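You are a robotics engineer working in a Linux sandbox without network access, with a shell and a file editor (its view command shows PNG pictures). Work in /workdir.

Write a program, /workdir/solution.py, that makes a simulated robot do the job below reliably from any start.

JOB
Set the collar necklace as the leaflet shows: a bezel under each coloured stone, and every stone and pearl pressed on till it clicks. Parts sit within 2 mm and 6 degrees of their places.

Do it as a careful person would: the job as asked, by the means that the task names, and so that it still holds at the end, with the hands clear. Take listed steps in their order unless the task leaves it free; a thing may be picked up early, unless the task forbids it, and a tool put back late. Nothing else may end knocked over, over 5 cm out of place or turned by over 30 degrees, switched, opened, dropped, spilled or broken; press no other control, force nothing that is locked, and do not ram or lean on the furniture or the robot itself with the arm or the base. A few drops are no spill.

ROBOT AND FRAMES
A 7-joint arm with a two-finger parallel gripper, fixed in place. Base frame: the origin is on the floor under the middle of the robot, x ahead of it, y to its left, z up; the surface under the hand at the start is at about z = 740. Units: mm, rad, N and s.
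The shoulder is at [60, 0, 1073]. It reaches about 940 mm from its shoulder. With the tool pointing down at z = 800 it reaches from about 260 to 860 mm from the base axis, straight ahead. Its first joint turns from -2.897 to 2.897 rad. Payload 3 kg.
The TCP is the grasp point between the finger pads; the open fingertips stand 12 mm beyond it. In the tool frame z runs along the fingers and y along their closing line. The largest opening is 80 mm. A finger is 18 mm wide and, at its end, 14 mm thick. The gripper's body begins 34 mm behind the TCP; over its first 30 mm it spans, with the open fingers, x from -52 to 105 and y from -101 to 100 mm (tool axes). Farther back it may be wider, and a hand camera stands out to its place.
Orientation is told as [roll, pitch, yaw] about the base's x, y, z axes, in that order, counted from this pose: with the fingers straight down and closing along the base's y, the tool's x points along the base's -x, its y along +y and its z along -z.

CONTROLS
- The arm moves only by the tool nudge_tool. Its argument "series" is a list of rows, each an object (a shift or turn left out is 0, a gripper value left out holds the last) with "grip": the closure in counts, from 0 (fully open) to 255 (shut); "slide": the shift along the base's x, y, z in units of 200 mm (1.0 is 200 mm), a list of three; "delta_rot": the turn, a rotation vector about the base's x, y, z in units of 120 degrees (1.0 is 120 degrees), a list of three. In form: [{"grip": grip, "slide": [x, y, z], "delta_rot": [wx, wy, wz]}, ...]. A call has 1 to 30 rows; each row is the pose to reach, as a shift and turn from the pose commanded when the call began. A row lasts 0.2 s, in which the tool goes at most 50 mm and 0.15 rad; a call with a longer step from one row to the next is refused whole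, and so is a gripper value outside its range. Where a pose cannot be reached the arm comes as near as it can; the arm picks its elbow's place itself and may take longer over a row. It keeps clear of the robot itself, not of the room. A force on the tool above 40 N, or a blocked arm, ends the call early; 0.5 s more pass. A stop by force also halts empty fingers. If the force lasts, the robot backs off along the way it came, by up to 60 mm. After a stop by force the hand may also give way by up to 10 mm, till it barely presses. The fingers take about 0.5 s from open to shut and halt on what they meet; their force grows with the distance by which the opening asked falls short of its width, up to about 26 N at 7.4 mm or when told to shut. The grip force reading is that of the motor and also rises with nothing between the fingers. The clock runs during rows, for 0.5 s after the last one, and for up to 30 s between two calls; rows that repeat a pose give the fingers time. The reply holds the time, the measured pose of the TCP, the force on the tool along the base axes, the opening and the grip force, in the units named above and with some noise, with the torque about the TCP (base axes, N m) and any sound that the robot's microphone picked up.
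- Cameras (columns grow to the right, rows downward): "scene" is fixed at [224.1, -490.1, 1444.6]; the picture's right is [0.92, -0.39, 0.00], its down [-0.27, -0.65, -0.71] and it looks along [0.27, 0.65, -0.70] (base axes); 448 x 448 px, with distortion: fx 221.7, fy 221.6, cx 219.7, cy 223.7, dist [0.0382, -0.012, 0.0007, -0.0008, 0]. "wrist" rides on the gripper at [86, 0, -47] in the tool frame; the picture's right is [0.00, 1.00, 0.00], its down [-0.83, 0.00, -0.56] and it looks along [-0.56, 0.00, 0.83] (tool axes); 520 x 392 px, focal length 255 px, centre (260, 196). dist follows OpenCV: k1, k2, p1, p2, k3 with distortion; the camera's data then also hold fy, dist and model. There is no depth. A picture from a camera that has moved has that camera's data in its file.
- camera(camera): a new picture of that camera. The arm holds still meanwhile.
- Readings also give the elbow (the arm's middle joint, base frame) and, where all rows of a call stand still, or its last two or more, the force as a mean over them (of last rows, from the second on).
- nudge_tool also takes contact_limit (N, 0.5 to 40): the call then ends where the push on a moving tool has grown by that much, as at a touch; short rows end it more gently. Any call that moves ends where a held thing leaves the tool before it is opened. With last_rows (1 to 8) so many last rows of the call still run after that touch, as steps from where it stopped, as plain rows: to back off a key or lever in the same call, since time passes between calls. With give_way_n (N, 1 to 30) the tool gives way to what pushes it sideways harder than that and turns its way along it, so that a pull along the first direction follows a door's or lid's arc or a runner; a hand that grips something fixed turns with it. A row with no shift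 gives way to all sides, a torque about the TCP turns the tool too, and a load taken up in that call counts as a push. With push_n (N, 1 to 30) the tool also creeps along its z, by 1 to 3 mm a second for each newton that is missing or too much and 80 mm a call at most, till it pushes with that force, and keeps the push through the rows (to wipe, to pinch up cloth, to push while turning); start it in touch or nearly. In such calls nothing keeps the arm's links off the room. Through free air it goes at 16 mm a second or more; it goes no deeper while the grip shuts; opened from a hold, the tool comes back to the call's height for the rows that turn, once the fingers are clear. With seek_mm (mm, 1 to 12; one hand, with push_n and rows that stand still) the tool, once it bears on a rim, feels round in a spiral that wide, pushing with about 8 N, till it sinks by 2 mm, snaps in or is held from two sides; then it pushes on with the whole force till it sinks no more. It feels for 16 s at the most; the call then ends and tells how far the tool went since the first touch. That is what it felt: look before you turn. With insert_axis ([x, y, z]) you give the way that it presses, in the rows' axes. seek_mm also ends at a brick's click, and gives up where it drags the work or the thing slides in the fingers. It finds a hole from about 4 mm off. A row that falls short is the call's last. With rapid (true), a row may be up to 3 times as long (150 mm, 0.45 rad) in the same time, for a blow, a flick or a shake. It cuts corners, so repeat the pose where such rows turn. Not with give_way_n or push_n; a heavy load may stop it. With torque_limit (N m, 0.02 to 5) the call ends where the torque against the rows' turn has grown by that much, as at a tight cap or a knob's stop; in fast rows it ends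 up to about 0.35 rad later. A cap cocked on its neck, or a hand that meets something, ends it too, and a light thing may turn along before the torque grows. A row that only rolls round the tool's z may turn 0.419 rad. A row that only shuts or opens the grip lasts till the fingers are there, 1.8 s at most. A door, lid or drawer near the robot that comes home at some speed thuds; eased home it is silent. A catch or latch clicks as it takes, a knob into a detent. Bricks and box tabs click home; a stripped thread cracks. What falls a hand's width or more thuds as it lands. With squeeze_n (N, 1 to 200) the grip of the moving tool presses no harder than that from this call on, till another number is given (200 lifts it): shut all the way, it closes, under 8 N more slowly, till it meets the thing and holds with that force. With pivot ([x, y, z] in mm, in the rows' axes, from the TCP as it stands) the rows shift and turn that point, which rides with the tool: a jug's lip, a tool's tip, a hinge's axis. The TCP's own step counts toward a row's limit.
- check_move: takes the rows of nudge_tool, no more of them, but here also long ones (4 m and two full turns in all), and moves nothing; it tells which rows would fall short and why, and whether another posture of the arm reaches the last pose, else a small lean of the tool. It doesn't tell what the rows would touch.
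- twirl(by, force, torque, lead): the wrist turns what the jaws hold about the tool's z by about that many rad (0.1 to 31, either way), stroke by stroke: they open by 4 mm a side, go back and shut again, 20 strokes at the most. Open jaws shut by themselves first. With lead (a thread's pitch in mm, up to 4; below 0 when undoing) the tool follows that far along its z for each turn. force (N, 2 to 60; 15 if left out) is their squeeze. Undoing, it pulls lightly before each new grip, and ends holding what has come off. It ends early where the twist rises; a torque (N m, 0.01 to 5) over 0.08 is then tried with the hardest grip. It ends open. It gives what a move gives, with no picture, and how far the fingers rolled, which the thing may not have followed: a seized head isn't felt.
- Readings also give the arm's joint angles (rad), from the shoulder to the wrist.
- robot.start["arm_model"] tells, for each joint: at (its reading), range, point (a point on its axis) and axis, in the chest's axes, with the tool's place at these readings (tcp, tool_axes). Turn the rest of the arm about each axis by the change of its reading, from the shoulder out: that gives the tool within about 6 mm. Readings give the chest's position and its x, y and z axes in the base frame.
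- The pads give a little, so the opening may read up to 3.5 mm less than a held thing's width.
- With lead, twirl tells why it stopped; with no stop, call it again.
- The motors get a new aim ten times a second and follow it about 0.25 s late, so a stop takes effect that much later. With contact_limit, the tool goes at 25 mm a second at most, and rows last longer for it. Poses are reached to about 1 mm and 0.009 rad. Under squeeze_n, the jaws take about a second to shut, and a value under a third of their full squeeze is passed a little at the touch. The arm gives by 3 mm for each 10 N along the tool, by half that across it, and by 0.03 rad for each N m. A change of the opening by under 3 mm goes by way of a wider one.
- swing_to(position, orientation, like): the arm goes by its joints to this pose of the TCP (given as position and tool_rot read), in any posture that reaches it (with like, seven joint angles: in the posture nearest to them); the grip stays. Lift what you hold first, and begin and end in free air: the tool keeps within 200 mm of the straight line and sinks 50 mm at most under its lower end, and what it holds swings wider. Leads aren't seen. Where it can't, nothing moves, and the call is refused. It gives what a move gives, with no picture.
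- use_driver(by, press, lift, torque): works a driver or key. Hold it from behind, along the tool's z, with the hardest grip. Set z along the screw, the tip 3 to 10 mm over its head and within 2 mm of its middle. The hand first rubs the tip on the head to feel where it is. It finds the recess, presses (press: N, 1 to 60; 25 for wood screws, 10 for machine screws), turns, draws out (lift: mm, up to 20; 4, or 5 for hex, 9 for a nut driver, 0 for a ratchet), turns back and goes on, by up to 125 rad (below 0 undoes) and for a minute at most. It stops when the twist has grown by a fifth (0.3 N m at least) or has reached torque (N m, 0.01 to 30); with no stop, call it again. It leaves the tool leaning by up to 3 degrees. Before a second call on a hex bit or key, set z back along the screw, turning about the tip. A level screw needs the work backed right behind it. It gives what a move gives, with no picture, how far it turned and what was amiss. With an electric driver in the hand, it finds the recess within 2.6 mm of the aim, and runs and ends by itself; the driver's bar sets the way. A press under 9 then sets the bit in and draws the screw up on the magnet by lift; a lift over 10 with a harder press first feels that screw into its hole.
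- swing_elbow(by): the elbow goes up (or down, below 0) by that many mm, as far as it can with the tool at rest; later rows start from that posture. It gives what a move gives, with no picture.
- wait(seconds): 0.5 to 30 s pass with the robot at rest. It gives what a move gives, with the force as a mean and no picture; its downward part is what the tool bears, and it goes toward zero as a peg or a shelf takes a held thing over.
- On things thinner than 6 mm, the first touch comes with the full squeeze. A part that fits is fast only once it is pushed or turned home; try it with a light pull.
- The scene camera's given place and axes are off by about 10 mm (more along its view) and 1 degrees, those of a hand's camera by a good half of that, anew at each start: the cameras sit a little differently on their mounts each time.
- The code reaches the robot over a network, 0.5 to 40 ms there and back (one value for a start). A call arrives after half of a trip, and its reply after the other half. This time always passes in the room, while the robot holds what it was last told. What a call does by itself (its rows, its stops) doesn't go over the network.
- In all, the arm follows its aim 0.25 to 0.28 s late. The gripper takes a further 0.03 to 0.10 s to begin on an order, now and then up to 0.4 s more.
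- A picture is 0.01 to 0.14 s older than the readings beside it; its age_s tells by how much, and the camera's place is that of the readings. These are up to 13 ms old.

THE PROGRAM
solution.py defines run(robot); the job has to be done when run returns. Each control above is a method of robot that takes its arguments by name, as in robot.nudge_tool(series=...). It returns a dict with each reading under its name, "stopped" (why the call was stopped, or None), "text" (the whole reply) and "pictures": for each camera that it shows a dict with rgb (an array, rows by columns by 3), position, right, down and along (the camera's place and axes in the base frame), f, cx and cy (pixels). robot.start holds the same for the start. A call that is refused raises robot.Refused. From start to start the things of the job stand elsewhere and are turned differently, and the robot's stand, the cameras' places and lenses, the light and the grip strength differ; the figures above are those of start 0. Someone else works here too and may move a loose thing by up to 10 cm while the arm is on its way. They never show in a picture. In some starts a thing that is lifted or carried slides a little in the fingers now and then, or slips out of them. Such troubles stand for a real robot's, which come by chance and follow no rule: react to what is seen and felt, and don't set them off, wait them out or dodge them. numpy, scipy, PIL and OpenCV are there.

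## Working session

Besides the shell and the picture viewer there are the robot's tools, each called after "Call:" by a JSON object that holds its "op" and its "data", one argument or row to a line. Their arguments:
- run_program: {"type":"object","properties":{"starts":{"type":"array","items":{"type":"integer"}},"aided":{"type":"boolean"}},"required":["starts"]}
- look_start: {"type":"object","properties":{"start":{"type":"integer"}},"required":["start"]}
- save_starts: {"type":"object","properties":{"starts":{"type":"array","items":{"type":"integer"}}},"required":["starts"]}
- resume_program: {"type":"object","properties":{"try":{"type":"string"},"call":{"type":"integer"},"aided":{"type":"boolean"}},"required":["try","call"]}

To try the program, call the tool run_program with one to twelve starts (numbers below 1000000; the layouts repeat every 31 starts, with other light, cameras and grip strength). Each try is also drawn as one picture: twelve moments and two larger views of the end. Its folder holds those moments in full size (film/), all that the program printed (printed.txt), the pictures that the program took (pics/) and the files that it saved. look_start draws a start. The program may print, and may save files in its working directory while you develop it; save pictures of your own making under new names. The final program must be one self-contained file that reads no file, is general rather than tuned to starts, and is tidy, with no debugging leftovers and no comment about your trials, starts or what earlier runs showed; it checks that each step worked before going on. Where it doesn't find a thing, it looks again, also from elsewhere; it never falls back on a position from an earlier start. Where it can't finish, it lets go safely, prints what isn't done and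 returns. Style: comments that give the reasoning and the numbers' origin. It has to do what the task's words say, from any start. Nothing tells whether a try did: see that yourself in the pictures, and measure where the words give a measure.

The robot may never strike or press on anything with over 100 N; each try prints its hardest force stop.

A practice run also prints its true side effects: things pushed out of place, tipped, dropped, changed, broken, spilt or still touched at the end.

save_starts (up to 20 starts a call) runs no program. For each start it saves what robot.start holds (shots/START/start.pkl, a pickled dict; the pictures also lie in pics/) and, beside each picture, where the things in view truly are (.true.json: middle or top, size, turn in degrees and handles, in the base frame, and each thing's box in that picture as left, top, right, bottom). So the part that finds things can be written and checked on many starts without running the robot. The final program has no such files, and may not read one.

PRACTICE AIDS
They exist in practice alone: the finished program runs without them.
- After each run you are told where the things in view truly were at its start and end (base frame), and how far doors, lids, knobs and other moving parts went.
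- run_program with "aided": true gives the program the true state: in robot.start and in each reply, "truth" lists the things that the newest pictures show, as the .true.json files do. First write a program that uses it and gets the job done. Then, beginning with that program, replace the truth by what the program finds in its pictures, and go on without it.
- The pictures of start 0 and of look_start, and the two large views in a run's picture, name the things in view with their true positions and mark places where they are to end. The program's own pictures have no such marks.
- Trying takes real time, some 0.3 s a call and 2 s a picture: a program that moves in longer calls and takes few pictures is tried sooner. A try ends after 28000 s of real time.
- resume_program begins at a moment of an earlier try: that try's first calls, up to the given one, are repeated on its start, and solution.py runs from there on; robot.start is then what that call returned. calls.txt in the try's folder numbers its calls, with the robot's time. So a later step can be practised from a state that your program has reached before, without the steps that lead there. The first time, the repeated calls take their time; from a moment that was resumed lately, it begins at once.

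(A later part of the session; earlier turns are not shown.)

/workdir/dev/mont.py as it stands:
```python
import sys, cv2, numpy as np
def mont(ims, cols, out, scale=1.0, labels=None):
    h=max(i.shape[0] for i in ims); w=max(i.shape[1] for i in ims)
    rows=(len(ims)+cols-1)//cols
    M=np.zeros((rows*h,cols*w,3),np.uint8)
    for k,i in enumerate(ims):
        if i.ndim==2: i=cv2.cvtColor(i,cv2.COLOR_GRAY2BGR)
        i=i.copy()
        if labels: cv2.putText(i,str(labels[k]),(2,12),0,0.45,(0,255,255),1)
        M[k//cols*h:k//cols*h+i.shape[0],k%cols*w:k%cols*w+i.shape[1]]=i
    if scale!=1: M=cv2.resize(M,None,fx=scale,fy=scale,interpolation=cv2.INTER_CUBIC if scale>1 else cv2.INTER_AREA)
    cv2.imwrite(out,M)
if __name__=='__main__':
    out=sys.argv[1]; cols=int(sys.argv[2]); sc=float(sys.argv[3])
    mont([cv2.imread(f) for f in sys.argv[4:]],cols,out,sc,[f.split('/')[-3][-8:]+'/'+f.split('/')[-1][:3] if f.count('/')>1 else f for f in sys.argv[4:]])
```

```bash
cd /workdir; cat src/50_*.py src/55_*.py src/60_*.py
```

```text
# ---------------------------------------------------------------------------------------------
# The arm
# ---------------------------------------------------------------------------------------------

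CAMERA_AT = np.array([86.0, 0.0, -47.0])
CAMERA_SLANT = 34.2 * DEG
ROW_SHIFT, ROW_TURN, CALL_ROWS = 48.0, 0.144, 30


class Pose:
    def __init__(self, position, yaw, lean=0.0):
        self.position, self.yaw, self.lean = np.array(position, float), float(yaw), float(lean)
        self.axes = tool_axes(yaw, lean)

    def shifted(self, shift):
        return Pose(self.position + shift, self.yaw, self.lean)

    def at_height(self, z):
        return self.shifted((z - self.position[2]) * UP)

    def steps_to(self, goal, step=ROW_SHIFT):
        """Evenly spaced poses up to the goal, each within one row's limits of the one before."""
        shift, yaw, lean = goal.position - self.position, goal.yaw - self.yaw, goal.lean - self.lean
        n = int(np.ceil(max(np.linalg.norm(shift) / step, np.hypot(yaw, lean) / ROW_TURN, 1e-6)))
        return [Pose(self.position + shift * t, self.yaw + yaw * t, self.lean + lean * t)
                for t in np.arange(1, n + 1) / n]


def camera_pose(target, distance, slant, yaw, lean=0.0):
    """The pose whose camera sees the target from that distance, along a ray slanting toward yaw."""
    eye = target - distance * (heading(yaw) * np.sin(slant) - UP * np.cos(slant))
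    return Pose(eye - tool_axes(yaw, lean) @ CAMERA_AT, yaw, lean)


class Arm:
    """Rows count from the commanded pose, which no reading tells, so it is tracked here."""

    def __init__(self, robot):
        self.robot, self.reading = robot, robot.start
        self.mount = np.zeros(6)
        self.counts, self.clicks = 0, 0
        self.aim_axes = self.axes
        self.aim = Pose(self.position, robot.start["tool_rot"][2])
        joints = robot.start["arm_model"]["point"]
        self.shoulder = np.array(robot.start["chest position"]) + joints[0]

    @property
    def position(self):
        return np.array(self.reading["position"], float)

    @property
    def axes(self):
        return Rotation.from_euler("xyz", self.reading["tool_rot"]).as_matrix() @ tool_axes(0, 0)

    @property
    def opening(self):
        return self.reading["grip_width"]

    def bearing(self, position):
        return np.arctan2(position[..., 1] - self.shoulder[1], position[..., 0] - self.shoulder[0])

    def stretch(self, position, axes):
        """From shoulder to wrist. The wrist is 207 mm up the tool and 88 mm across it, toward the
        shoulder; upper arm and forearm together are 719 mm long (all from the arm model)."""
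        z = axes[..., 2]
        line = position - 207 * z - self.shoulder
        along = (line * z).sum(-1)
        return np.hypot(along, np.linalg.norm(line - along[..., None] * z, axis=-1) - 88)

    def wrist_allows(self, position, yaw):
        """The last joint allows -2.08 to 3.65 rad from the bearing; a margin is left for the elbow."""
        turn = yaw - self.bearing(position)
        return (turn > -1.85) & (turn < 3.4)

    def reaches(self, position, yaw, lean, stretch=705):
        length = self.stretch(position, tool_axes(yaw, lean))
        return (length < stretch) & (length > 215) & self.wrist_allows(position, yaw)

    def move(self, *goals, step=ROW_SHIFT, opening=None, rest=0, **options):
        """Sets the opening in a row of its own, goes straight through the goals and rests for so many
        rows; False if the robot stopped on the way."""
        poses = [self.aim]
        for goal in goals:
            poses += poses[-1].steps_to(goal, step)
        poses += [poses[-1]] * rest
        counts = self.counts if opening is None else int(np.clip(round(255 * (1 - opening / 80)), 0, 255))
        if counts == self.counts:
            del poses[0]
        self.counts = counts
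        while poses:
            # A rotation vector wraps at half a turn, so a call turns by less.
            n = next((k for k, pose in enumerate(poses) if k == CALL_ROWS or abs(pose.yaw - self.aim.yaw) > 2.8),
                     len(poses))
            if not self.call(poses[:n], options):
                return False
            poses = poses[n:]
        return True

    def call(self, poses, options):
        rows = [{"grip": self.counts,
                 "slide": ((pose.position - self.aim.position) / 200).tolist(),
                 "delta_rot": (Rotation.from_matrix(pose.axes @ self.aim_axes.T).as_rotvec() / (120 * DEG)).tolist()}
                for pose in poses]
        start = self.aim
        self.reading = self.robot.nudge_tool(series=rows, **options)
        self.clicks += "snap" in str(self.reading.get("heard"))
        stopped = self.reading["stopped"]
        if not stopped and "push_n" not in options:
            # The arm's own error comes and goes; what lasts is an error of the tracked pose.
            self.aim = poses[-1].shifted(np.clip(0.2 * (self.position - poses[-1].position), -2, 2))
            self.aim_axes = self.aim.axes
        elif "on the row's line" in str(stopped):
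            way = [start] + poses
            fine = [pose for a, b in zip(way, way[1:]) for pose in [a] + a.steps_to(b, 0.2)]
            self.aim = min(fine, key=lambda pose: np.linalg.norm(pose.position - self.position)
                           + 20 * np.linalg.norm(pose.axes - self.axes))
            self.aim_axes = self.aim.axes
        else:
            self.aim_axes = self.axes
            y, z = self.aim_axes[:, 1], self.aim_axes[:, 2]
            yaw = start.yaw + wrap(np.arctan2(-y[0], y[1]) - start.yaw)
            self.aim = Pose(self.position, yaw, np.arcsin(z @ heading(yaw)))
        return not stopped

    def trim(self, position, within):
        """Brings the TCP to the position, within (x, y, z) mm. The arm lands a few mm off its aim and keeps
        about two thirds of that error through a short move; its readings are true to 0.1 mm."""
        for _ in range(3):
            aim = Pose(position - 0.65 * (self.position - self.aim.position), self.aim.yaw, self.aim.lean)
            if np.linalg.norm((position - self.position) / within) < 1 or not self.move(aim, contact_limit=4):
                break

    def look(self):
        picture = self.robot.camera(camera="wrist")["pictures"]["wrist"]
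        return View(picture, self.mount, (self.position, self.axes, self.opening))


def hand_is_clear(room, positions, axes, opening, reach=0.0):
    """For each pose: do the hand, the fingers and a part that reaches so far past the fingertips
    pass over the map, with 12 mm to spare sideways for the corners that the arm cuts?"""
    fingers = np.vstack(both_fingers(FINGER, opening) + [[[x, 0, TIP + reach] for x in (-14, 0, 14)]])
    return room.clearance(positions, axes, np.vstack([HAND_BODY, fingers]), 12) > 7


def plan_route(arm, room, goal, opening, reach=0.0):
    """Waypoints to the goal, or None. The lowest way that is clear comes first, so that a part that
    slips has little height to fall; then ways that are higher or drawn back from the leaflet."""
    def drawn_back(pose, z, back):
        return pose.at_height(max(z, pose.position[2])).shifted(-back * room.collar.axes[:, 0])

    def clear(way):
        poses = [pose for a, b in zip(way, way[1:]) for pose in a.steps_to(b, 12)]
        positions, axes = np.array([p.position for p in poses]), np.array([p.axes for p in poses])
        # Straight up from the start and straight down to the goal is the caller's to check.
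        upright = [np.linalg.norm((positions - end.position)[:, :2], axis=1) < 0.5 for end in (way[0], way[-1])]
        alike = [np.abs(axes - end.axes).max((1, 2)) < 1e-6 for end in (way[0], way[-1])]
        exempt = (upright[0] & alike[0]) | (upright[1] & alike[1])
        stretch = arm.stretch(positions, axes)
        return (exempt | hand_is_clear(room, positions, axes, opening, reach) & (stretch < 717) & (stretch > 200)).all()

    start, bench = arm.aim, room.collar.origin[2]
    for back_start, back_goal in ((0, 0), (60, 0), (0, 60), (60, 60), (130, 130), (220, 220)):
        for height in (0, 45, 55, 65, 75, 95, 130, 180):
            z = bench + height
            way = [start, drawn_back(start, z, 0), drawn_back(start, z, back_start),
                   drawn_back(goal, z, back_goal), drawn_back(goal, z, 0), goal]
            way = [start] + [b for a, b in zip(way, way[1:])
                             if np.abs(b.position - a.position).max() > 0.01 or np.abs(b.axes - a.axes).max() > 1e-6]
            if len(way) == 1 or clear(way):
                return way[1:]
    return None


def viewpoints(arm, room, target, half, distance, slant, yaws, yaw_weight):
    """Poses that see the target and `half` mm round it about as asked, toward one of the yaws, and are
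    reached and clear; the nearest to the wish first."""
    options = grid(np.arange(-120, 181, 15), np.arange(-20, 31, 10), np.arange(-5, 65, 5), [1, 1.25, 1.6])
    yaw, leans, slants = room.collar.yaw + options[:, 0] * DEG, options[:, 1] * DEG, options[:, 2] * DEG
    axes = tool_axes(yaw, leans)
    eyes = target - distance * options[:, 3:] * (heading(yaw) * np.sin(slants)[:, None] - UP * np.cos(slants)[:, None])
    positions = eyes - axes @ CAMERA_AT
    # The picture ends 37 degrees above the camera's axis, and the fingers begin 17 degrees below it.
    off_axis = slants - leans - CAMERA_SLANT
    good = np.flatnonzero(arm.reaches(positions, yaw, leans) & (off_axis > -25 * DEG) & (off_axis < 13 * DEG))
    good = good[hand_is_clear(room, positions[good] - 8 * UP, axes[good], 80)]
    cut_off = np.maximum(np.arctan2(half, distance * options[:, 3]) - off_axis - 37 * DEG, 0)
    cost = (np.abs(slants - slant) + 3 * cut_off + yaw_weight * np.abs(wrap(yaw[:, None] - yaws)).min(1) + 0.5 * np.abs(leans)
            + 0.05 * np.abs(yaw - arm.aim.yaw) + options[:, 3] + 2 * ~room.in_sight(eyes, target + 4 * UP))
    return [Pose(positions[k], yaw[k], leans[k]) for k in good[np.argsort(cost[good])][:12]]


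# ---------------------------------------------------------------------------------------------
# Grips
# ---------------------------------------------------------------------------------------------

# With the fingertips on the bench, the gripper's body touches it just beyond the first lean and the
# camera just beyond the second.
LEAN_BACK, LEAN_FORWARD = -44 * DEG, 21 * DEG
# A part that is held within this of the tool's axis can go straight on to its stud.
TRUE_ENOUGH = 8 * DEG
# Where the cosine between its axis and the closing line is above this, the pads meet a part's ends.
BY_ENDS = 0.97
# Each finger opens by this much to let go: more than the arm strays as it rises, and room is short on the collar.
RELEASE_GAP = 3.0


class Hold:
    """A part in the hand: its centre and its axis in the tool's axes, and its width between the pads."""

    def __init__(self, kind, offset, axis, width):
        self.kind, self.shape, self.offset, self.axis, self.width = kind, KINDS[kind][0], offset, axis, width
        self.upright_lean = np.arctan2(-axis[0], -axis[2])
        self.past_tips = offset[2] + self.shape.extent(axis[2]) - TIP
        grip_error = self.past_tips - self.shape.grip
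        self.is_true = (-axis[2] > np.cos(TRUE_ENOUGH) and abs(axis[1]) < 0.09 and abs(offset[0]) < 5
                        and -1.5 < grip_error < self.shape.shoulder - self.shape.grip - 3)

    def position_for(self, foot, axes):
        """Where the TCP is when the part's lowest point is at the height of foot and its centre over it."""
        return foot + self.shape.extent(-(axes @ self.axis)[..., 2:]) * UP - axes @ self.offset


def swept_fingers(width, opening):
    """Points about 3 mm apart on the fingers' ends and sides, from the part's width out to the opening."""
    points = []
    for z in (TIP, 8, 4, 0, -6, -14, -24, -34):
        wide, thick = (np.interp(-z, -FINGER[::4, 2], FINGER[3::4, k]) for k in (0, 1))
        layer = spread((-wide, wide, 7), ((width - opening) / 2, thick, 7), [z])
        points.append(layer if z == TIP else layer[(np.abs(layer[:, 0]) == wide) | (layer[:, 1] == thick)])
    return np.vstack(both_fingers(np.vstack(points), opening))


def room_to_work(room, positions, axes, width, opening):
    """For each pose: how far it must be raised to clear the map, and a cost for how tight it then is."""
    fingers = swept_fingers(width, opening)
    gaps = [room.clearance(positions, axes, fingers, margin) for margin in (1, 3, 6)]
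    body = [room.clearance(positions, axes, HAND_BODY, margin) for margin in (3, 12)]
    lift = np.maximum(np.maximum(1.0 - gaps[0], 2.5 - body[0]), 0)
    return lift, 14 * (gaps[1] + lift < 0.5) + 4 * (gaps[2] + lift < 0.5) + 8 * (body[1] + lift < 2)


def bite_on(part, positions, axes):
    """For each pose: how many mm of the part's wall are on the pad that has less of it."""
    closing = axes[0, :, 1]
    sides = part.shape.radius * unit(closing - (closing @ part.axis) * part.axis)
    if abs(closing @ part.axis) > BY_ENDS:
        sides = 0 * sides
    line = part.centre + np.outer(np.linspace(0, part.shape.shoulder, 12) - part.shape.height / 2, part.axis)
    bites = []
    for wall in (line - sides, line + sides):
        x, _, z = np.moveaxis((wall - positions[:, None]) @ axes, -1, 0)
        bites.append((np.clip((TIP - z) / 2, 0, 1) * np.clip((9 - np.abs(x)) / 2, 0, 1)).mean(1))
    return np.minimum(*bites) * part.shape.shoulder


def plan_grasp(arm, room, part, failed_yaws, step=15, gaps=((4.0, 0), (2.2, 10))):
    """The best (pose, opening, width) to take the part, or None. Best is to hold it along its axis.
    Next best is a hold from which it can be set down as nearly upright as may be. Costs are in
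    degrees of tilt left over, or what is worth as much. step is that of the search in degrees; gaps are
    those between pad and part on the way down, each with its cost."""
    shape, lying = part.shape, abs(part.axis[2]) < 0.6
    yaws = arm.aim.yaw + np.arange(-240, 241, step) * DEG
    if abs(part.axis[2]) < 0.995:
        yaws = np.r_[yaws, np.arctan2(part.axis[1], part.axis[0]) + np.arange(-4, 6) * np.pi / 2]
    plans = []
    for yaw in yaws[arm.wrist_allows(part.centre, yaws)]:
        # Level pads can take a part by its wall or, when it lies on its side, by its ends.
        skew = abs(part.axis @ heading(yaw + np.pi / 2))
        by_ends, askew = skew > BY_ENDS, skew > (0.17 if lying else 0.5)
        along = np.arctan2(-part.axis @ heading(yaw), part.axis[2])
        leans = np.r_[np.arange(LEAN_BACK, LEAN_FORWARD + 12 * DEG, 0.54 * step * DEG), 0, np.clip(along, -0.6, 0.6)]
        leans, across = grid(leans, [-6, -3, 0, 3, 6]).T
        axes, to_upright = tool_axes(yaw, leans), wrap(leans - along)
        aligned = np.abs(to_upright) < TRUE_ENOUGH
        depth = np.where(aligned, TIP + shape.grip - shape.height / 2, TIP - 6)
        positions = part.centre - axes[..., 0] * across[:, None] - axes[..., 2] * depth[:, None]
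        width = shape.extent(skew) + shape.extent(-skew)
        for gap, price in gaps:
            lift, tight = room_to_work(room, positions, axes, width, width + 2 * gap)
            raised = positions + lift[:, None] * UP
            bite = bite_on(part, raised, axes)
            left_over = np.maximum(np.maximum(to_upright - LEAN_FORWARD, LEAN_BACK - to_upright), 0) / DEG
            cost = (price + tight + 3 * np.maximum(5.5 - bite, 0) + 1.5 * np.abs(across) + 0.1 * np.abs(leans) / DEG
                    + (150 if by_ends else 250 if askew else left_over + 60 * skew + 0.2 * np.abs(to_upright) / DEG)
                    + 25 * ~(aligned & (skew < 0.09) & (lift < 1.5) & (np.abs(across) < 5))
                    + 3 * abs(yaw - arm.aim.yaw) + 2 * abs(yaw - room.collar.yaw)
                    + sum(40 * (abs(np.sin(yaw - failed)) < 0.35) for failed in failed_yaws))
            for k in np.flatnonzero((bite > 1.8) & arm.reaches(raised, yaw, leans)):
                plans.append((cost[k], raised[k], yaw, leans[k], width + 2 * gap, width))
    if not plans:
        return None
    _, position, yaw, lean, opening, width = min(plans, key=lambda plan: plan[0])
    return Pose(position, yaw, lean), opening, width


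def plan_release(arm, room, hold, foot, leans, drop):
    """The best (cost, pose) to let the held part go at foot, from no more than drop mm over it, or None."""
    yaws, leans = grid(arm.aim.yaw + np.arange(-240, 241, 10) * DEG, leans).T
    axes = tool_axes(yaws, leans)
    positions = hold.position_for(foot, axes)
    lift, tight = room_to_work(room, positions, axes, hold.width, hold.width + 2 * RELEASE_GAP)
    positions += lift[:, None] * UP
    cost = (np.abs(wrap(leans - hold.upright_lean)) / DEG + 6 * lift + tight
            + 3 * np.abs(yaws - arm.aim.yaw) + 2 * np.abs(yaws - room.collar.yaw))
    good = np.flatnonzero((lift <= drop) & arm.reaches(positions, yaws, leans))
    if not len(good):
        return None
    k = good[cost[good].argmin()]
    return cost[k], Pose(positions[k], yaws[k], leans[k])


def free_spots(arm, room, near):
    """Level places beside the block, well inside the bench and the arm's reach, the nearest first."""
    sideways = np.arange(190, 451, 15)
    spots = room.collar.to_base(grid(np.arange(FRONT_EDGE + 90, 40, 15), np.r_[-sideways, sideways], [0]))
    spots[:, 2] = room.under(spots)
    around = spots[:, None] + 18 * cone(UP, 90, 12)
    level = np.maximum(room.under(around, 14).max(1), spots[:, 2]) == room.under(around, -14).min(1)
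    reached = arm.reaches(spots + 14 * UP, arm.bearing(spots), 0, 670) & (np.hypot(*spots[:, :2].T) > 380)
    spots = spots[level & reached]
    return spots[np.argsort(np.linalg.norm(spots - near, axis=1))]


def plan_set_down(arm, room, hold, away):
    """(pose, foot) to stand the held part on a free spot at least `away` mm from here, as upright as the
    hand can lean, or None."""
    leans = np.clip(hold.upright_lean, LEAN_BACK - 4 * DEG, LEAN_FORWARD + 8 * DEG) * np.array([1, 0.9, 0.75, 0.55, 0.3])
    plans, tried = [], []
    for spot in free_spots(arm, room, arm.position):
        way = np.linalg.norm(spot - arm.position) / 40
        if any(way + 12 > cost for cost, _, _ in plans):
            break
        if way * 40 >= away and all(np.linalg.norm(spot - other) > 35 for other in tried):
            tried.append(spot)
            plan = plan_release(arm, room, hold, spot, leans, 6)
            plans += [(plan[0] + way, plan[1], spot)] if plan else []
    return min(plans, key=lambda plan: plan[0])[1:] if plans else None
```

```bash
cd /workdir; cat src/70_*.py
```

```text
# ---------------------------------------------------------------------------------------------
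# Keeping track of the workplace
# ---------------------------------------------------------------------------------------------

# The leaflet's steps in their order, as (kind, stud). Studs 0 to 6 are the outer row, 7 to 10 the inner.
STEPS = [(kind, stud) for kind, studs in (
    ("large gold bezel", [3]), ("gold bezel", [1, 5]), ("silver bezel", [0, 2, 4, 6]),
    ("red stone", [3]), ("teal stone", [2, 4]), ("orange stone", [1, 5]), ("purple stone", [0, 6]),
    ("pearl", [7, 8, 9, 10])) for stud in studs]
# A stone or pearl that has clicked stands 3 mm over the plate.
SNAP_SEAT = PLATE_TOP + 3
# An outline scores 0.2 or more where its part is, and under 0 where it is not.
SHOWS = 0.12
# At this height the fingertips pass over the leaflet, the tallest thing on the bench.
SAFE_Z = BENCH_Z + 300
# Views of the studs as (turn, distance, slant, lean). Turning and leaning the hand between them
# tells an error of the camera's mount from a shift of the collar.
STUD_VIEWS = [(0, 230, 15, -20), (-60, 200, 15, -20), (-60, 190, 42, 10),
              (0, 175, 35, 0), (60, 190, 42, 10), (60, 200, 15, -20)]
# From 240 mm above these places (u, v) nearly all of the bench is seen twice.
SURVEY = [(-160, 220), (-160, 400), (-20, 400), (-20, 220), (80, 0), (-20, -220), (-20, -400), (-160, -400), (-160, -220)]


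class Trouble(Exception):
    """A step went otherwise than planned. near are the places where a part may now lie unseen."""

    def __init__(self, message, *near):
        super().__init__(message)
        self.near = near


class Crowded(Trouble):
    def __init__(self, neighbour):
        super().__init__(f"a {neighbour.kind} leaves no room for the fingers")
        self.neighbour = neighbour


class CollarMoved(Trouble):
    def __init__(self):
        super().__init__("the collar is not where it was")


class Workplace:
    """Where everything is, with the looking that keeps it up to date and the moves that keep clear of it."""

    def __init__(self, arm):
        self.arm = arm
        self.collar = self.bench = self.hold = None
        self.loose, self.done = [], []
        self.surveys = 0

    def seat(self, kind, stud):
        return Part(kind, self.collar.to_base([*STUDS[stud, :2], PLATE_TOP if KINDS[kind][0].is_bezel else SNAP_SEAT]))

    def of_kind(self, kind):
        return [part for part in self.loose if part.kind == kind]

    def wanted(self, kind):
        return sum(step[0] == kind and step not in self.done for step in STEPS)

    def is_likely(self, part):
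        """False for a faint find where enough clearer ones of its kind are known."""
        return part.score > 0.5 or sum(other.score > part.score for other in self.of_kind(part.kind)) < self.wanted(part.kind)

    def ground(self):
        """The map of all that a loose part may rest on."""
        return self.bench.with_parts(self.seat(*step) for step in self.done)

    def others(self, part):
        return [other for other in self.loose if other is not part and self.is_likely(other)]

    def room(self, without=None):
        """The map of all that the hand must keep clear of."""
        return self.ground().with_parts(self.others(without))

    def landmarks(self, studs):
        """What shows uppermost on each of these studs, for fit_collar."""
        marks = []
        for stud in studs:
            parts = [self.seat(*step) for step in self.done if step[1] == stud][-1:]
            marks += [(part.shape, self.collar.to_local(part.centre)) for part in parts]
            bare = [FLANGE, POST] if not parts else [POST] if parts[0].shape.is_bezel else []
            marks += [(shape, [*STUDS[stud, :2], height + shape.height / 2]) for shape, height in bare]
        return marks

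    def move(self, *goals, **options):
        start, arrived = self.arm.position, self.arm.move(*goals, **options)
        # The opening reads up to 3.5 mm less than what is held.
        if self.hold and self.arm.opening < self.hold.width - 5:
            self.hold = None
            # The loss is told only when the fingers have shut, up to 200 mm farther on.
            back = start - self.arm.position
            earlier = [self.arm.position + 170 * unit(back)] if np.linalg.norm(back) > 90 else []
            raise Trouble("the part slipped out of the fingers", self.arm.position, *earlier)
        return arrived

    def travel(self, *goals, **options):
        """A move through free air, where any stop is trouble."""
        if not self.move(*goals, **options):
            raise Trouble(self.arm.reading["stopped"])

    def go(self, pose, room, opening=None, rest=0):
        """False if there is no clear way or the arm falls short."""
        reach = max(self.hold.past_tips, 0) if self.hold else 0
        route = plan_route(self.arm, room, pose, opening or self.arm.opening, reach)
        if route is not None:
            self.travel(*route, opening=opening, rest=rest)
        return route is not None and np.linalg.norm(self.arm.position - pose.position) < 12

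    def look_from(self, *goals):
        """A picture may be 0.14 s older than the pose that comes with it, so the arm first comes to rest."""
        self.travel(*goals, opening=80, rest=2)
        return self.arm.look()

    def see(self, target, distance, slant, yaws=None, half=0):
        """A list with a view of the target, taken toward one of the yaws if they are given; or an empty one."""
        room = self.room()
        wish = ([self.collar.yaw], 0.1) if yaws is None else (yaws, 1.0)
        for pose in viewpoints(self.arm, room, target, half, distance, slant * DEG, *wish):
            if self.go(pose, room, 80, rest=2):
                return [self.arm.look()]
        return []

    def overlook(self, guess):
        """A view of that guess at the collar, by a way that needs no map."""
        middle = guess.to_base([-60, 0, PLATE_TOP])
        pose = camera_pose(middle, 390, 20 * DEG, self.arm.bearing(middle), -15 * DEG)
        # Between 330 and 520 mm from the base the hand is clear of the robot and of the shelf on the wall.
        out = np.hypot(*pose.position[:2])
        position = np.r_[pose.position[:2] * np.clip(out, 330, 520) / out, max(pose.position[2], SAFE_Z)]
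        return self.look_from(self.arm.aim.at_height(max(self.arm.aim.position[2], SAFE_Z)),
                              Pose(position, pose.yaw, pose.lean))

    def stud_view(self, turn, distance, slant, lean):
        return self.look_from(camera_pose(self.collar.to_base([-70, 0, STUD_MIDDLE]), distance, slant * DEG,
                                          self.collar.yaw + turn * DEG, lean * DEG))

    def find_collar(self):
        """Goes over the likeliest guess, and then the next, till the studs show; returns that view."""
        guesses = [match_collar(View(picture)) for picture in self.arm.robot.start["pictures"].values()]
        guesses += [(0.3, Frame(*(560 * heading(bearing))[:2], BENCH_Z, bearing)) for bearing in (-0.8, 0, 0.8)]
        for _ in range(10):
            guesses.sort(key=lambda guess: guess[0])
            score, guess = guesses.pop()
            view = self.overlook(guess)
            closer, guess = match_collar(view)
            if guess:
                # The studs score about 0.2, anything else under 0.05.
                gold, self.collar = match_studs(view, guess)
                if gold > 0.08:
                    return view
            guesses.append((min(closer, score - 0.2), guess or guesses[-1][1]))
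        raise Trouble("the collar was not found")

    def calibrate(self):
        """Finds the collar and the camera's mount from the bare studs; returns the views taken."""
        arm, view = self.arm, self.find_collar()
        sightings = [(view, find_studs(view, self.collar, 4))]
        for place in STUD_VIEWS:
            arm.mount, self.collar, _ = adjust(sightings, self.collar, arm.mount)
            view = self.stud_view(*place)
            sightings.append((view, find_studs(view, match_studs(view, self.collar)[1], 4)))
        arm.mount, self.collar, _ = adjust(sightings, self.collar, arm.mount)
        sightings = [(view, find_studs(view, self.collar, 3)) for view, _ in sightings[1:]]
        arm.mount, self.collar, error = adjust(sightings, self.collar, arm.mount)
        if error > 1 or sum(len(found) for _, found in sightings) < 30:
            raise Trouble("the views of the studs don't agree")
        return [view for view, _ in sightings]

    def find_collar_again(self):
        """Follows a collar that may have been moved, with whatever is on it by now; returns the views taken."""
        view, marks = self.overlook(self.collar), self.landmarks(range(len(STUDS)))
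        guesses = [self.collar] + [Frame(*guess.origin[:2], self.collar.origin[2], guess.yaw)
                                   for guess in match_collar(view)[1:] if guess]
        _, self.collar = max((fit_collar(view, guess, marks, 14, 1, np.arange(-7, 8) * DEG) for guess in guesses),
                             key=lambda fit: fit[0])
        views = [self.stud_view(*STUD_VIEWS[k]) for k in (0, 3)]
        for view in views:
            _, self.collar = fit_collar(view, self.collar, marks, 3, 0.2, np.arange(-6, 7) * DEG / 4)
        return views

    def survey(self, views):
        """Finds the leaflet, the boards and the loose parts. views are of the collar, from its front.
        A later survey looks from other sides, and on the block too."""
        collar, turn = self.collar, (0, 30, -30)[self.surveys % 3] * DEG
        views = views + [self.look_from(Pose(collar.to_base([-40, 0, 250]), collar.yaw, 12 * DEG))]
        leaflet, _ = find_leaflet(views, collar)
        self.bench = fixed_things(collar, [], leaflet)
        sides = {-1: [], 0: [], 1: []}
        for u, v in SURVEY:
            sides[np.sign(v)] += self.see(collar.to_base([u, v, 0]), 240, 0, [collar.yaw + turn])
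        self.bench = fixed_things(collar, [find_board(sides[k], collar, k)[0] for k in (-1, 1) if sides[k]], leaflet)
        self.loose = []
        self.scan(sum(sides.values(), views), collar.to_base(grid(np.arange(-192, 200, 32), np.arange(-592, 593, 32), [0])),
                  on_block=self.surveys > 0)
        self.surveys += 1

    def on_block(self, part):
        return part.foot[2] - self.collar.origin[2] > BOARD_TOP + 8

    def is_loose(self, part, view):
        """False for a find that is only a part already set: at its place, or in line with it from the camera.
        A stone or pearl can lie on a set bezel, and so can another bezel that shows clearly beside its middle."""
        for seat in (self.seat(*step) for step in self.done):
            apart = min(np.linalg.norm(np.cross(seat.centre - part.centre, line))
                        for line in (UP, unit(part.centre - view.eye)))
            can_overlap = seat.shape.is_bezel and (not part.shape.is_bezel or part.score > 0.5 and apart > 5)
            if apart < seat.shape.radius + 3 and not can_overlap:
                return False
        return True

    def scan(self, views, middles, on_block=False):
        """Brings what is known of the tiles round these middles up to date with the views."""
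        ground = self.ground()

        def views_on(part):
            return views_of(views, ground, part.centre, 12) if on_block or not self.on_block(part) else []

        def is_stale(old):
            """Found anew, or in view and no longer showing."""
            near = views_on(old)
            return any(new.covers(old.centre) for new in found) or near and max(map(old.shows_in, near)) < SHOWS

        tiles = tiles_at(ground, middles, (PLATE_TOP + BEZEL.height if on_block else BOARD_TOP) + 3)
        found = [part for part in find_parts(views, ground, tiles)
                 if any(self.is_loose(part, view) for view in views_on(part)[:1])]
        for part in found:
            # Glare can make gold look like silver, but nothing makes silver look like gold.
            if part.kind == "silver bezel" and any(gold.covers(part.centre) for gold in self.of_kind("gold bezel")):
                part.kind = "gold bezel"
        self.loose = distinct(found + [part for part in self.loose if not is_stale(part)])

    def inspect(self, point, distance, slant, half, on_block):
        """Looks at the square round the point afresh; returns the views."""
        views = self.see(point, distance, slant, half=half)
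        self.scan(views, point + square(half, 32) @ self.collar.axes.T, on_block)
        return views
```

```bash
cd /workdir; cat src/80_*.py; cat dev/trace.py dev/stress.py dev/load.py /tmp/a.py
```

```text
# ---------------------------------------------------------------------------------------------
# The job
# ---------------------------------------------------------------------------------------------

# From this far over a part the open fingers clear the block, and the camera sees the part past them.
HOVER = 48.0
# Standing up a part that lies on its head takes up to five of a step's tries.
TRIES = 16


class Job(Workplace):
    def __init__(self, arm):
        super().__init__(arm)
        self.failures = []

    def failed_yaws(self, part):
        """The hand's yaw at each failed try at that place; nan where it didn't come to a grasp."""
        return [yaw for centre, yaw in self.failures if part.covers(centre)]

    def search(self, kind):
        """For a kind that is missing: a slanting look at the finds of which there are too many, since one
        may have been misjudged, and then a look at the whole bench."""
        surplus = [part for part in self.loose if len(self.of_kind(part.kind)) > self.wanted(part.kind)]
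        for part in sorted(surplus, key=lambda part: part.score)[:5]:
            self.inspect(part.centre, 150, 35, 32, self.on_block(part))
            if self.of_kind(kind):
                return
        self.survey(self.find_collar_again())

    def locate(self, kind):
        """(part, close views of it): a sure and near one of that kind, checked to be still there. One that
        has fallen on the block comes first, as it may be in the way."""
        if not self.of_kind(kind):
            self.search(kind)
        if not self.of_kind(kind):
            raise Trouble("none was found")
        chosen = min(self.of_kind(kind), key=lambda part: np.linalg.norm(part.centre - self.arm.position) / 1000
                     - 3 * min(part.score, 0.5) - 0.6 * self.on_block(part) + len(self.failed_yaws(part)))
        views = self.inspect(chosen.centre, 150, 12, 48, self.on_block(chosen))
        for part in self.of_kind(kind):
            if views and np.linalg.norm(part.centre - chosen.centre) < 20:
                return part, views
        self.failures.append((chosen.centre, np.nan))
        raise Trouble("it is not where it was seen", chosen.centre)

    def study(self, part, views):
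        """The part as fitted to the views. The last of them must still show it."""
        self.loose.remove(part)
        ground = self.ground()
        views = [view for view in views if views_of([view], ground, part.centre, 8)][-3:]
        seen = identify(views, part.centre, 4, ground) if views else None
        if not seen or seen.shows_in(views[-1]) < SHOWS or not self.is_loose(seen, views[-1]):
            self.failures.append((part.centre, np.nan))
            raise Trouble("it is no longer there", part.centre)
        self.loose.append(seen)
        if seen.kind != part.kind:
            raise Trouble(f"from close by it is a {seen.kind}")
        return seen

    def plan_for(self, part):
        """(pose, opening, width) of a grasp. In a tight place the search is finer; failing that, a
        neighbour may have to go first."""
        arm, room, failed = self.arm, self.room(part), self.failed_yaws(part)
        plan = (plan_grasp(arm, room, part, failed)
                or plan_grasp(arm, room, part, failed, step=4, gaps=((2.2, 0), (1.5, 10))))
        if plan:
            return plan
        self.failures.append((part.centre, np.nan))
        if self.others(part) and plan_grasp(arm, self.ground(), part, failed, step=4):
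            raise Crowded(min(self.others(part), key=lambda other: np.linalg.norm(other.centre - part.centre)))
        raise Trouble("the hand can't get at it")

    def hover(self, part):
        """A list with the view from over the planned grasp, or from elsewhere if the block hides the part."""
        if self.go(self.plan_for(part)[0].shifted(HOVER * UP), self.room(part), 80, rest=2):
            views = views_of([self.arm.look()], self.ground(), part.centre, 8)
            if views:
                return views
        return self.see(part.centre, 140, 40)

    def pick(self, part, views):
        arm = self.arm
        views = views + self.hover(part)
        part = self.study(part, views)
        if part.tilt > 50 * DEG and not part.shape.is_bezel:
            # Only a look along its axis tells the socket's end from the dome's.
            along = np.arctan2(part.axis[1], part.axis[0])
            part = self.study(part, views + self.see(part.centre, 130, 55, [along, along + np.pi]))
        pose, opening, width = self.plan_for(part)
        over = pose.shifted((part.shape.height + 4) * UP)
        self.failures.append((part.centre, pose.yaw))
        if not self.go(over, self.room(), opening):
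            raise Trouble("the arm doesn't get there")
        arm.trim(over.position, (0.6, 0.6, 2))
        if self.move(pose, step=4, contact_limit=4):
            arm.trim(pose.position, (1.5, 1.5, 0.9))
        # A touch at the very end is only the ground, which the fingertips were to pass by 1 mm.
        if arm.reading["stopped"] and arm.position[2] > pose.position[2] + 1.5:
            raise Trouble("the fingers met something on the way down", part.centre)
        self.move(opening=0, rest=1)
        self.loose.remove(part)
        if not width - 4 < arm.opening < width + 2:
            shut = arm.opening
            self.move(opening=opening)
            raise Trouble(f"the fingers shut to {shut:.0f} mm, not {width:.0f}", part.centre)
        self.failures.pop()
        # The pads bring the part to the middle between them.
        offset = (part.centre - arm.position) @ arm.axes * [1, 0, 1]
        self.hold = Hold(part.kind, offset, part.axis @ arm.axes, width)

    def let_go(self):
        opening, self.hold = self.hold.width + RELEASE_GAP * 2, None
        self.move(opening=opening)
        self.travel(self.arm.aim.shifted(HOVER * UP), rest=2)

    def set_down(self, away=0.0):
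        """Stands the held part on a free spot, to be taken up again later or with a better grip."""
        kind, room = self.hold.kind, self.room()
        plan = plan_set_down(self.arm, room, self.hold, away)
        if not plan or not self.go(plan[0].shifted(12 * UP), room):
            raise Trouble("there is no way to set it down")
        pose, foot = plan
        self.move(pose, step=3, contact_limit=3)
        self.loose.append(Part(kind, foot, score=1.0))
        self.let_go()

    def check_over(self, stud):
        """One picture from over the stud tells just where the collar is, and that the bezel is still on."""
        view = self.arm.look()
        near = np.flatnonzero(np.linalg.norm(STUDS - STUDS[stud], axis=1) < 70)
        score, collar = fit_collar(view, self.collar, self.landmarks(near), 4, 0.2, [0])
        if score < SHOWS:
            raise CollarMoved()
        self.collar = collar
        for step in [step for step in self.done if step[1] == stud]:
            if self.seat(*step).shows_in(view) < SHOWS:
                self.done.remove(step)
                raise Trouble("the bezel is no longer on its stud", self.arm.position)

    def press(self, seat):
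        """Lowers the held part on to its stud; True if a bezel is down on the plate or another part has clicked."""
        arm, clicks = self.arm, self.arm.clicks
        home = Pose(self.hold.position_for(seat.foot, arm.axes), arm.aim.yaw, arm.aim.lean)

        def is_home():
            # On top of the post a bezel would be 8.5 mm high. On the flange it is 2, and settles when let go.
            return arm.position[2] - home.position[2] < 5.5 if seat.shape.is_bezel else arm.clicks > clicks

        over = home.shifted((self.collar.origin[2] + STUD_TOP + 2.5 - seat.foot[2]) * UP)
        if not self.move(over, step=5, contact_limit=4):
            # The part has slid down in the fingers, and meets the stud early.
            over = over.at_height(arm.position[2] + 3)
        arm.trim(over.position, (0.35, 0.35, 1.5))
        # The snap takes about 3 N. The arm gives by 3 mm for 10 N, so it is aimed that much too deep.
        self.move(home.shifted(0.4 * (arm.aim.position - over.position) - 3 * UP), step=2.5, contact_limit=9)
        if not is_home():
            self.move(rest=3, push_n=10, seek_mm=3, insert_axis=[0, 0, -1])
        return is_home()

    def lies_flat(self, seat, views):
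        seen = refined(seat, views, (0.6, 3), (0.25, 1.5))
        return seen.score > 0.2 and np.linalg.norm(seen.centre - seat.centre) < 2 and seen.tilt < 8 * DEG

    def set_on(self, stud):
        step, room = (self.hold.kind, stud), self.room()
        place = self.seat(*step).foot
        plan = plan_release(self.arm, room, self.hold, place, [self.hold.upright_lean], 1.0)
        if not plan:
            raise Trouble("this grip leaves no room at the stud", place)
        for _ in range(2):
            # From here the camera sees the stud under the part.
            if not self.go(plan[1].shifted(28 * UP), room, rest=2):
                raise Trouble("the arm doesn't get to the stud")
            self.check_over(stud)
            if self.press(self.seat(*step)):
                break
        else:
            raise Trouble("it doesn't go on", place)
        seat = self.seat(*step)
        self.done.append(step)
        self.let_go()
        # A click is proof enough. A bezel is only laid on, so it is looked at, twice if in doubt.
        if seat.shape.is_bezel:
            views = [self.arm.look()]
            if not self.lies_flat(seat, views) and not self.lies_flat(seat, views + self.see(seat.centre, 150, 12)):
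                self.done.remove(step)
                raise Trouble("it doesn't lie flat on the plate", seat.centre)

    def attempt(self, kind, stud):
        try:
            self.pick(*self.locate(kind))
        except Crowded as crowded:
            print(f"{kind} for stud {stud}: {crowded}")
            self.pick(crowded.neighbour, self.see(crowded.neighbour.centre, 150, 12))
            self.set_down(away=150)
        else:
            self.set_on(stud) if self.hold.is_true else self.set_down()

    def recover(self, trouble, afresh=False):
        """Gets the hand clear and empty, and looks for what may have moved, or at everything afresh."""
        self.move(self.arm.aim.at_height(max(self.arm.position[2], self.collar.origin[2] + 75)))
        if self.hold:
            self.set_down()
        if afresh or isinstance(trouble, CollarMoved):
            self.survey(self.find_collar_again())
            return
        for place in trouble.near:
            # Someone may have moved a part by 100 mm, and what falls may roll as far.
            self.inspect(np.r_[place[:2], self.collar.origin[2]], 250, 12, 112, on_block=True)

    def next_step(self, tries):
        """The first step still to do. A stone waits for its bezel, which couldn't go on after it."""
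        for k, step in enumerate(STEPS):
            under = [other for other in STEPS[:k] if other[1] == step[1]]
            if step not in self.done and tries[step] < TRIES and all(other in self.done for other in under):
                return step

    def work(self):
        views = self.calibrate()
        self.survey([views[0], views[3]])
        tries, trouble = dict.fromkeys(STEPS, 0), None
        while step := self.next_step(tries):
            tries[step] += 1
            try:
                if trouble:
                    self.recover(trouble, afresh=tries[step] % 5 == 0)
                trouble = None
                self.attempt(*step)
            except (Trouble, self.arm.robot.Refused) as error:
                print(f"{step[0]} for stud {step[1]}: {error}")
                trouble = error if isinstance(error, Trouble) else Trouble("refused")
        if trouble:
            self.recover(trouble)

    def finish(self):
        """Leaves the hand empty and clear, and says what a last look finds amiss."""
        if self.hold:
            self.move(self.arm.aim.at_height(self.collar.origin[2]), step=4, contact_limit=3)
            self.let_go()
        views = self.find_collar_again() if self.done else []
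        self.move(self.arm.aim.at_height(max(self.arm.position[2], SAFE_Z)))
        for step in STEPS:
            uppermost = [other for other in self.done if other[1] == step[1]][-1:] == [step]
            if step not in self.done:
                print(f"Not done: {step[0]} on stud {step[1]}.")
            elif uppermost:
                seat = self.seat(*step)
                if max(seat.shows_in(view) for view in views) - seat.colour_error(views) < SHOWS:
                    print(f"The last look doesn't confirm the {step[0]} on stud {step[1]}.")
        print(f"{len(self.done)} of {len(STEPS)} parts are set.")


def run(robot):
    job = Job(Arm(robot))
    for phase in (job.work, job.finish):
        try:
            phase()
        except (Trouble, robot.Refused) as error:
            print(f"Can't go on: {error}")


# ---- development tracing ----
import pickle, time, traceback, functools
_L=open('log.txt','w',buffering=1); _S=dict(job=None,n=0,views=[],truth=[],all={})
np.set_printoptions(suppress=True,linewidth=200,legacy='1.25')
def _t(): return _S['job'].arm.reading.get('t',0) if _S['job'] else 0
def _log(*a): print(f"[{_S['n']:4d} {_t():6.1f}]",*a,file=_L)
def _loc(p):
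    J=_S['job']; return (J.collar.to_local(p) if J.collar else np.array(p)).round(1).tolist()
def _isp(t): return 'snap' in t['name'] or 'bezel' in t['name']
def _near(p):
    T=[t for t in _S['truth'] if _isp(t)]
    if not T: return ''
    t=min(T,key=lambda t:np.linalg.norm(np.array(t['centre'])-p)); d=np.array(t['centre'])-p
    return f"TRUE {t['name']} d={d.round(1).tolist()} tilt={t['tilt']} z={t['foot_top_z']}"
def _p(p): return f"{p.kind} {_loc(p.centre)} tilt {p.tilt/DEG:.0f} sc {p.score:.2f} {_near(p.centre)}"
def _pose(P): return f"{_loc(P.position)} yaw {(P.yaw-_S['job'].collar.yaw)/DEG:.0f} lean {P.lean/DEG:.0f}"
def _h(h): return f"off {h.offset.round(1).tolist()} axis {h.axis.round(2).tolist()} true={h.is_true}"
_drop=lambda *a:None
class _Robot:
    def __init__(s,r): s._r=r; s.start=r.start; s.Refused=r.Refused
    def __getattr__(s,k):
        def f(**kw):
            r=_drop(s._r,k,kw) or getattr(s._r,k)(**kw); _S['n']+=1
            if r.get('truth') is not None: _S['truth']=r['truth']
            o={a:b for a,b in kw.items() if a!='series'}
            if k=='nudge_tool' and (r['stopped'] or o or r.get('heard')):
                _log('   call',o,'pos',_loc(r['position']),'F',r['wrist_force'],'w',r['grip_width'],r['grasp_force'],'heard',r.get('heard'),'|',str(r['stopped'])[:150].replace('the force on the tool changed by as much as was asked; the commanded pose now lies on the row\'s line, as far along as the tool got','CONTACT'))
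            if k=='camera': _S['pic']=r['pictures']['wrist']
            return r
        return f
def _wrap(owner,name,before=None,after=None):
    g=globals(); f=g[name] if owner is None else getattr(owner,name)
    def w(*a,**k):
        if before: before(*a,**k)
        t0=time.process_time(); r=f(*a,**k); _S['dt']=time.process_time()-t0
        if after: after(r,*a,**k)
        return r
    if owner is None: g[name]=w
    else: setattr(owner,name,w)
def _look(v,arm):
    J=_S['job']; v.n=_S['n']; p=dict(_S['pic']); p['rgb']=cv2.imencode('.png',v.rgb)[1]
    _S['views'].append(dict(n=_S['n'],pic=p,hand=v.hand,truth=_S['truth'],mount=arm.mount.copy(),by=[f.name for f in traceback.extract_stack() if f.name not in('w','_look')][-4:],
        collar=J.collar and np.r_[J.collar.origin,J.collar.yaw],done=list(J.done),hold=J.hold and (J.hold.kind,J.hold.offset,J.hold.axis,J.hold.width)))
_wrap(Arm,'look',after=_look)
def _called(r,arm,poses,o):
    _S.setdefault('calls',[]).append(dict(n=_S['n'],t=_t(),aim=arm.aim.position,yaw=arm.aim.yaw,lean=arm.aim.lean,pos=arm.position,axes=arm.axes,rows=np.array([p.position for p in poses]),o=o,stopped=arm.reading['stopped'],q=arm.reading['joint angles'],by=[f.name for f in traceback.extract_stack() if f.name not in('w','_called','move','travel')][-2:]))
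    e=np.linalg.norm(arm.position-arm.aim.position)
    if e>6 and not o: _log('   OFF AIM',round(e,1),_loc(arm.position),arm.reading['joint angles'])
_wrap(Arm,'call',after=_called)
_wrap(Job,'__init__',after=lambda r,s,a:_S.update(job=s))
_wrap(Job,'calibrate',after=lambda r,s:_log('calibrated',s.arm.mount[:3].round(1),s.collar.origin.round(2),round(s.collar.yaw/DEG,2)))
_wrap(None,'find_leaflet',after=lambda r,*a:_log('leaflet',_loc(r[0].origin),round(r[1],2)))
_wrap(None,'find_board',after=lambda r,*a:_log('board',_loc(r[0].origin),round(r[1],2)))
_wrap(None,'fixed_things',after=lambda r,c,b,l:_S.update(frames=[np.r_[f.origin,f.yaw] for f in b+[l]]))
def _surveyed(r,s,v):
    _log('survey',len(s.loose),'cpu',round(_S['dt']))
    keep=_S['truth']; _S['truth']=list({tuple(t['centre']):t for v in _S['views'][-12:] for t in v['truth']}.values())
    for p in sorted(s.loose,key=lambda p:p.kind): _log('    ',_p(p))
    _S['truth']=keep
_wrap(Job,'survey',after=_surveyed)
_wrap(Job,'attempt',before=lambda s,k,n:_log('==',k,n))
_wrap(Job,'inspect',after=lambda r,s,p,d,sl,h,*b,**k:_log('  inspect',_loc(p),d,len(r),'cpu',round(_S['dt'],1),[(q.kind,round(q.score,2),round(q.tilt/DEG)) for q in s.loose if np.abs(q.centre-p).max()<h+16]))
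_wrap(Job,'study',after=lambda r,s,p,v:_log('  study',_p(r),len(v)))
_wrap(None,'plan_grasp',after=lambda r,*a,**k:_log('  grasp',k and 'FINE' or '',r and (_pose(r[0]),round(r[1]-r[2],1))))
_wrap(Job,'pick',after=lambda r,s,*a:_log('  holds',s.arm.opening,_h(s.hold)))
def _over(J,stud):
    _log('  over',_near(J.arm.position+J.arm.axes@J.hold.offset))
_wrap(Job,'check_over',before=_over)
_wrap(None,'fit_collar',after=lambda r,v,c,*a:_log('  collar',round(r[0],2),c.to_local(r[1].origin).round(1)[:2],round((r[1].yaw-c.yaw)/DEG,2)))
_wrap(None,'plan_set_down',after=lambda r,*a:_log('  set down',r and _pose(r[0])))
def _pressed(r,s,seat):
    home=s.hold.position_for(seat.foot,s.arm.axes); _log('  pressed',r,'off',(s.arm.position-home).round(1).tolist(),_pose(s.arm.aim),_near(seat.centre))
_wrap(Job,'press',after=_pressed)
def _isset(r,s,seat,views):
    q=refined(seat,views,(0.6,3),(0.25,1.5)); _log('  flat',r,(q.centre-seat.centre).round(1).tolist(),_p(q))
_wrap(Job,'lies_flat',after=_isset)
_print=print
def print(*a,**k):
    _print(*a,**k)
    if 'file' not in k: _log('!!',*a)
_run=run
def run(robot):
    t0=time.time()
    try: _run(_Robot(robot))
    except Exception: _log(traceback.format_exc()); _print(traceback.format_exc()[-600:])
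    pickle.dump(dict(views=_S['views'],frames=_S.get('frames'),calls=_S.get('calls')),open('views.pkl','wb')); _print('wall',round(time.time()-t0),'sim',_t())

# ---- stress test: drops on purpose ----
_rng=None; _dropped=set()
def _drop(robot,k,kw):
    global _rng
    if k!='nudge_tool' or len(kw)>1: return None
    names=[f.name for f in traceback.extract_stack()]
    J=_S['job']; rows=kw['series']
    if _rng is None: _rng=np.random.default_rng(int(abs(robot.start['position'][0]*10)))
    if not('set_on' in names and 'go' in names and J.hold) or len(rows)<7: return None
    key=len(J.done)
    if key in _dropped: return None
    _dropped.add(key)
    if _rng.random()>0.6: return None
    P=J.collar.to_local(J.arm.aim.position+200*np.array([r['slide'] for r in rows]))
    last=len(rows)-3
    cand=[i for i in range(2,last+2) if np.abs(P[i,1])<190] or [last]
    i=_rng.choice(cand)
    rs=[dict(r) for r in rows[:i+2]]
    for r in rs[i:]: r['grip']=int(255*(1-min(J.hold.width+10,80)/80))
    robot.nudge_tool(series=rs)
    r=dict(robot.nudge_tool(series=[{'grip':255}])); _S['n']+=1
    r['stopped']='FAKE the held thing left the tool'
    _log('DROP',J.hold.kind,P[i].round())
    return r
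TRIES=8
import os,pickle,glob,time,sys
sys.path.insert(0,'/workdir/dev')
from mont import mont
for _f in sorted(glob.glob('/workdir/src/*.py')): exec(compile(open(_f).read(),_f,'exec'))
np.set_printoptions(suppress=True,linewidth=170)
def load(path):
    D=pickle.load(open(path,'rb')); V=[]
    for l in D['log']:
        v=View(l['pic'],D['mount'],l['hand']); v.tag=l['tag']; v.truth=l['truth']; v.target=l.get('target'); V.append(v)
    return V,Frame(*D['collar'])
def bgr(v): return np.ascontiguousarray(v.rgb[:,:,::-1])
def data(s):
    p,mount,c=pickle.load(open('/workdir/dev/'+os.environ.get('CAL','cal.pkl'),'rb'))[s]
    V,_=load('/workdir/'+p)
    for v in V: v.set_mount(mount)
    return V,Frame(*c)
STARTS=(0,1,2,3,4,5,6,7,8,9,12,14,15)
def true_parts(V):
    P={}
    for v in V:
        for t in v.truth:
            if 'snap' in t['name'] or 'bezel' in t['name']: P[tuple(t['centre'])]=t
    return list(P.values())
def run_views(d):
    D=pickle.load(open(f'/workdir/runs/{d}/views.pkl','rb')); V={}
    for l in D['views']:
        p=dict(l['pic']); p['rgb']=cv2.imdecode(p['rgb'],1); v=View(p,l['mount'],l['hand']); v.__dict__.update({k:l[k] for k in ('n','truth','by','done','hold','mount')}); v.collar=None if l['collar'] is None else Frame(*l['collar']); V[l['n']]=v
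    F=[Frame(*f) for f in D['frames']]; C=[v.collar for v in V.values() if 'survey' in v.by][-1]
    return V,fixed_things(C,F[:-1],F[-1]),D['calls']
def crop(v,c,half=45,k=3): return cv2.resize(cv2.getRectSubPix(bgr(v),(2*half,2*half),tuple(map(float,v.project(np.array(c,float))))),None,fx=k,fy=k,interpolation=cv2.INTER_CUBIC)
exec(open('/workdir/dev/load.py').read())
for d,n,p,h in (('012_start8',308,[-106.6,-142.1,8.9],48),('012_start8',311,[-106.6,-142.1,0],112),('012_start12',817,[-135.6,-115.6,0],112),('012_start3',189,[-117.4,-53.9,0],112),('012_start14',504,[-48,-30,0],112)):
    V,G,_=run_views(d); W=Workplace(None); W.bench=G; v=V[n]; W.collar,W.done=v.collar,v.done; t0=time.time()
    W.scan([v],v.collar.to_base(p)+square(h,32)@v.collar.axes.T,h>50)
    print(d,n,round(time.time()-t0,1),[(q.kind,v.collar.to_local(q.centre).round().tolist(),round(q.tilt/DEG),round(float(q.score),2)) for q in W.loose])
```

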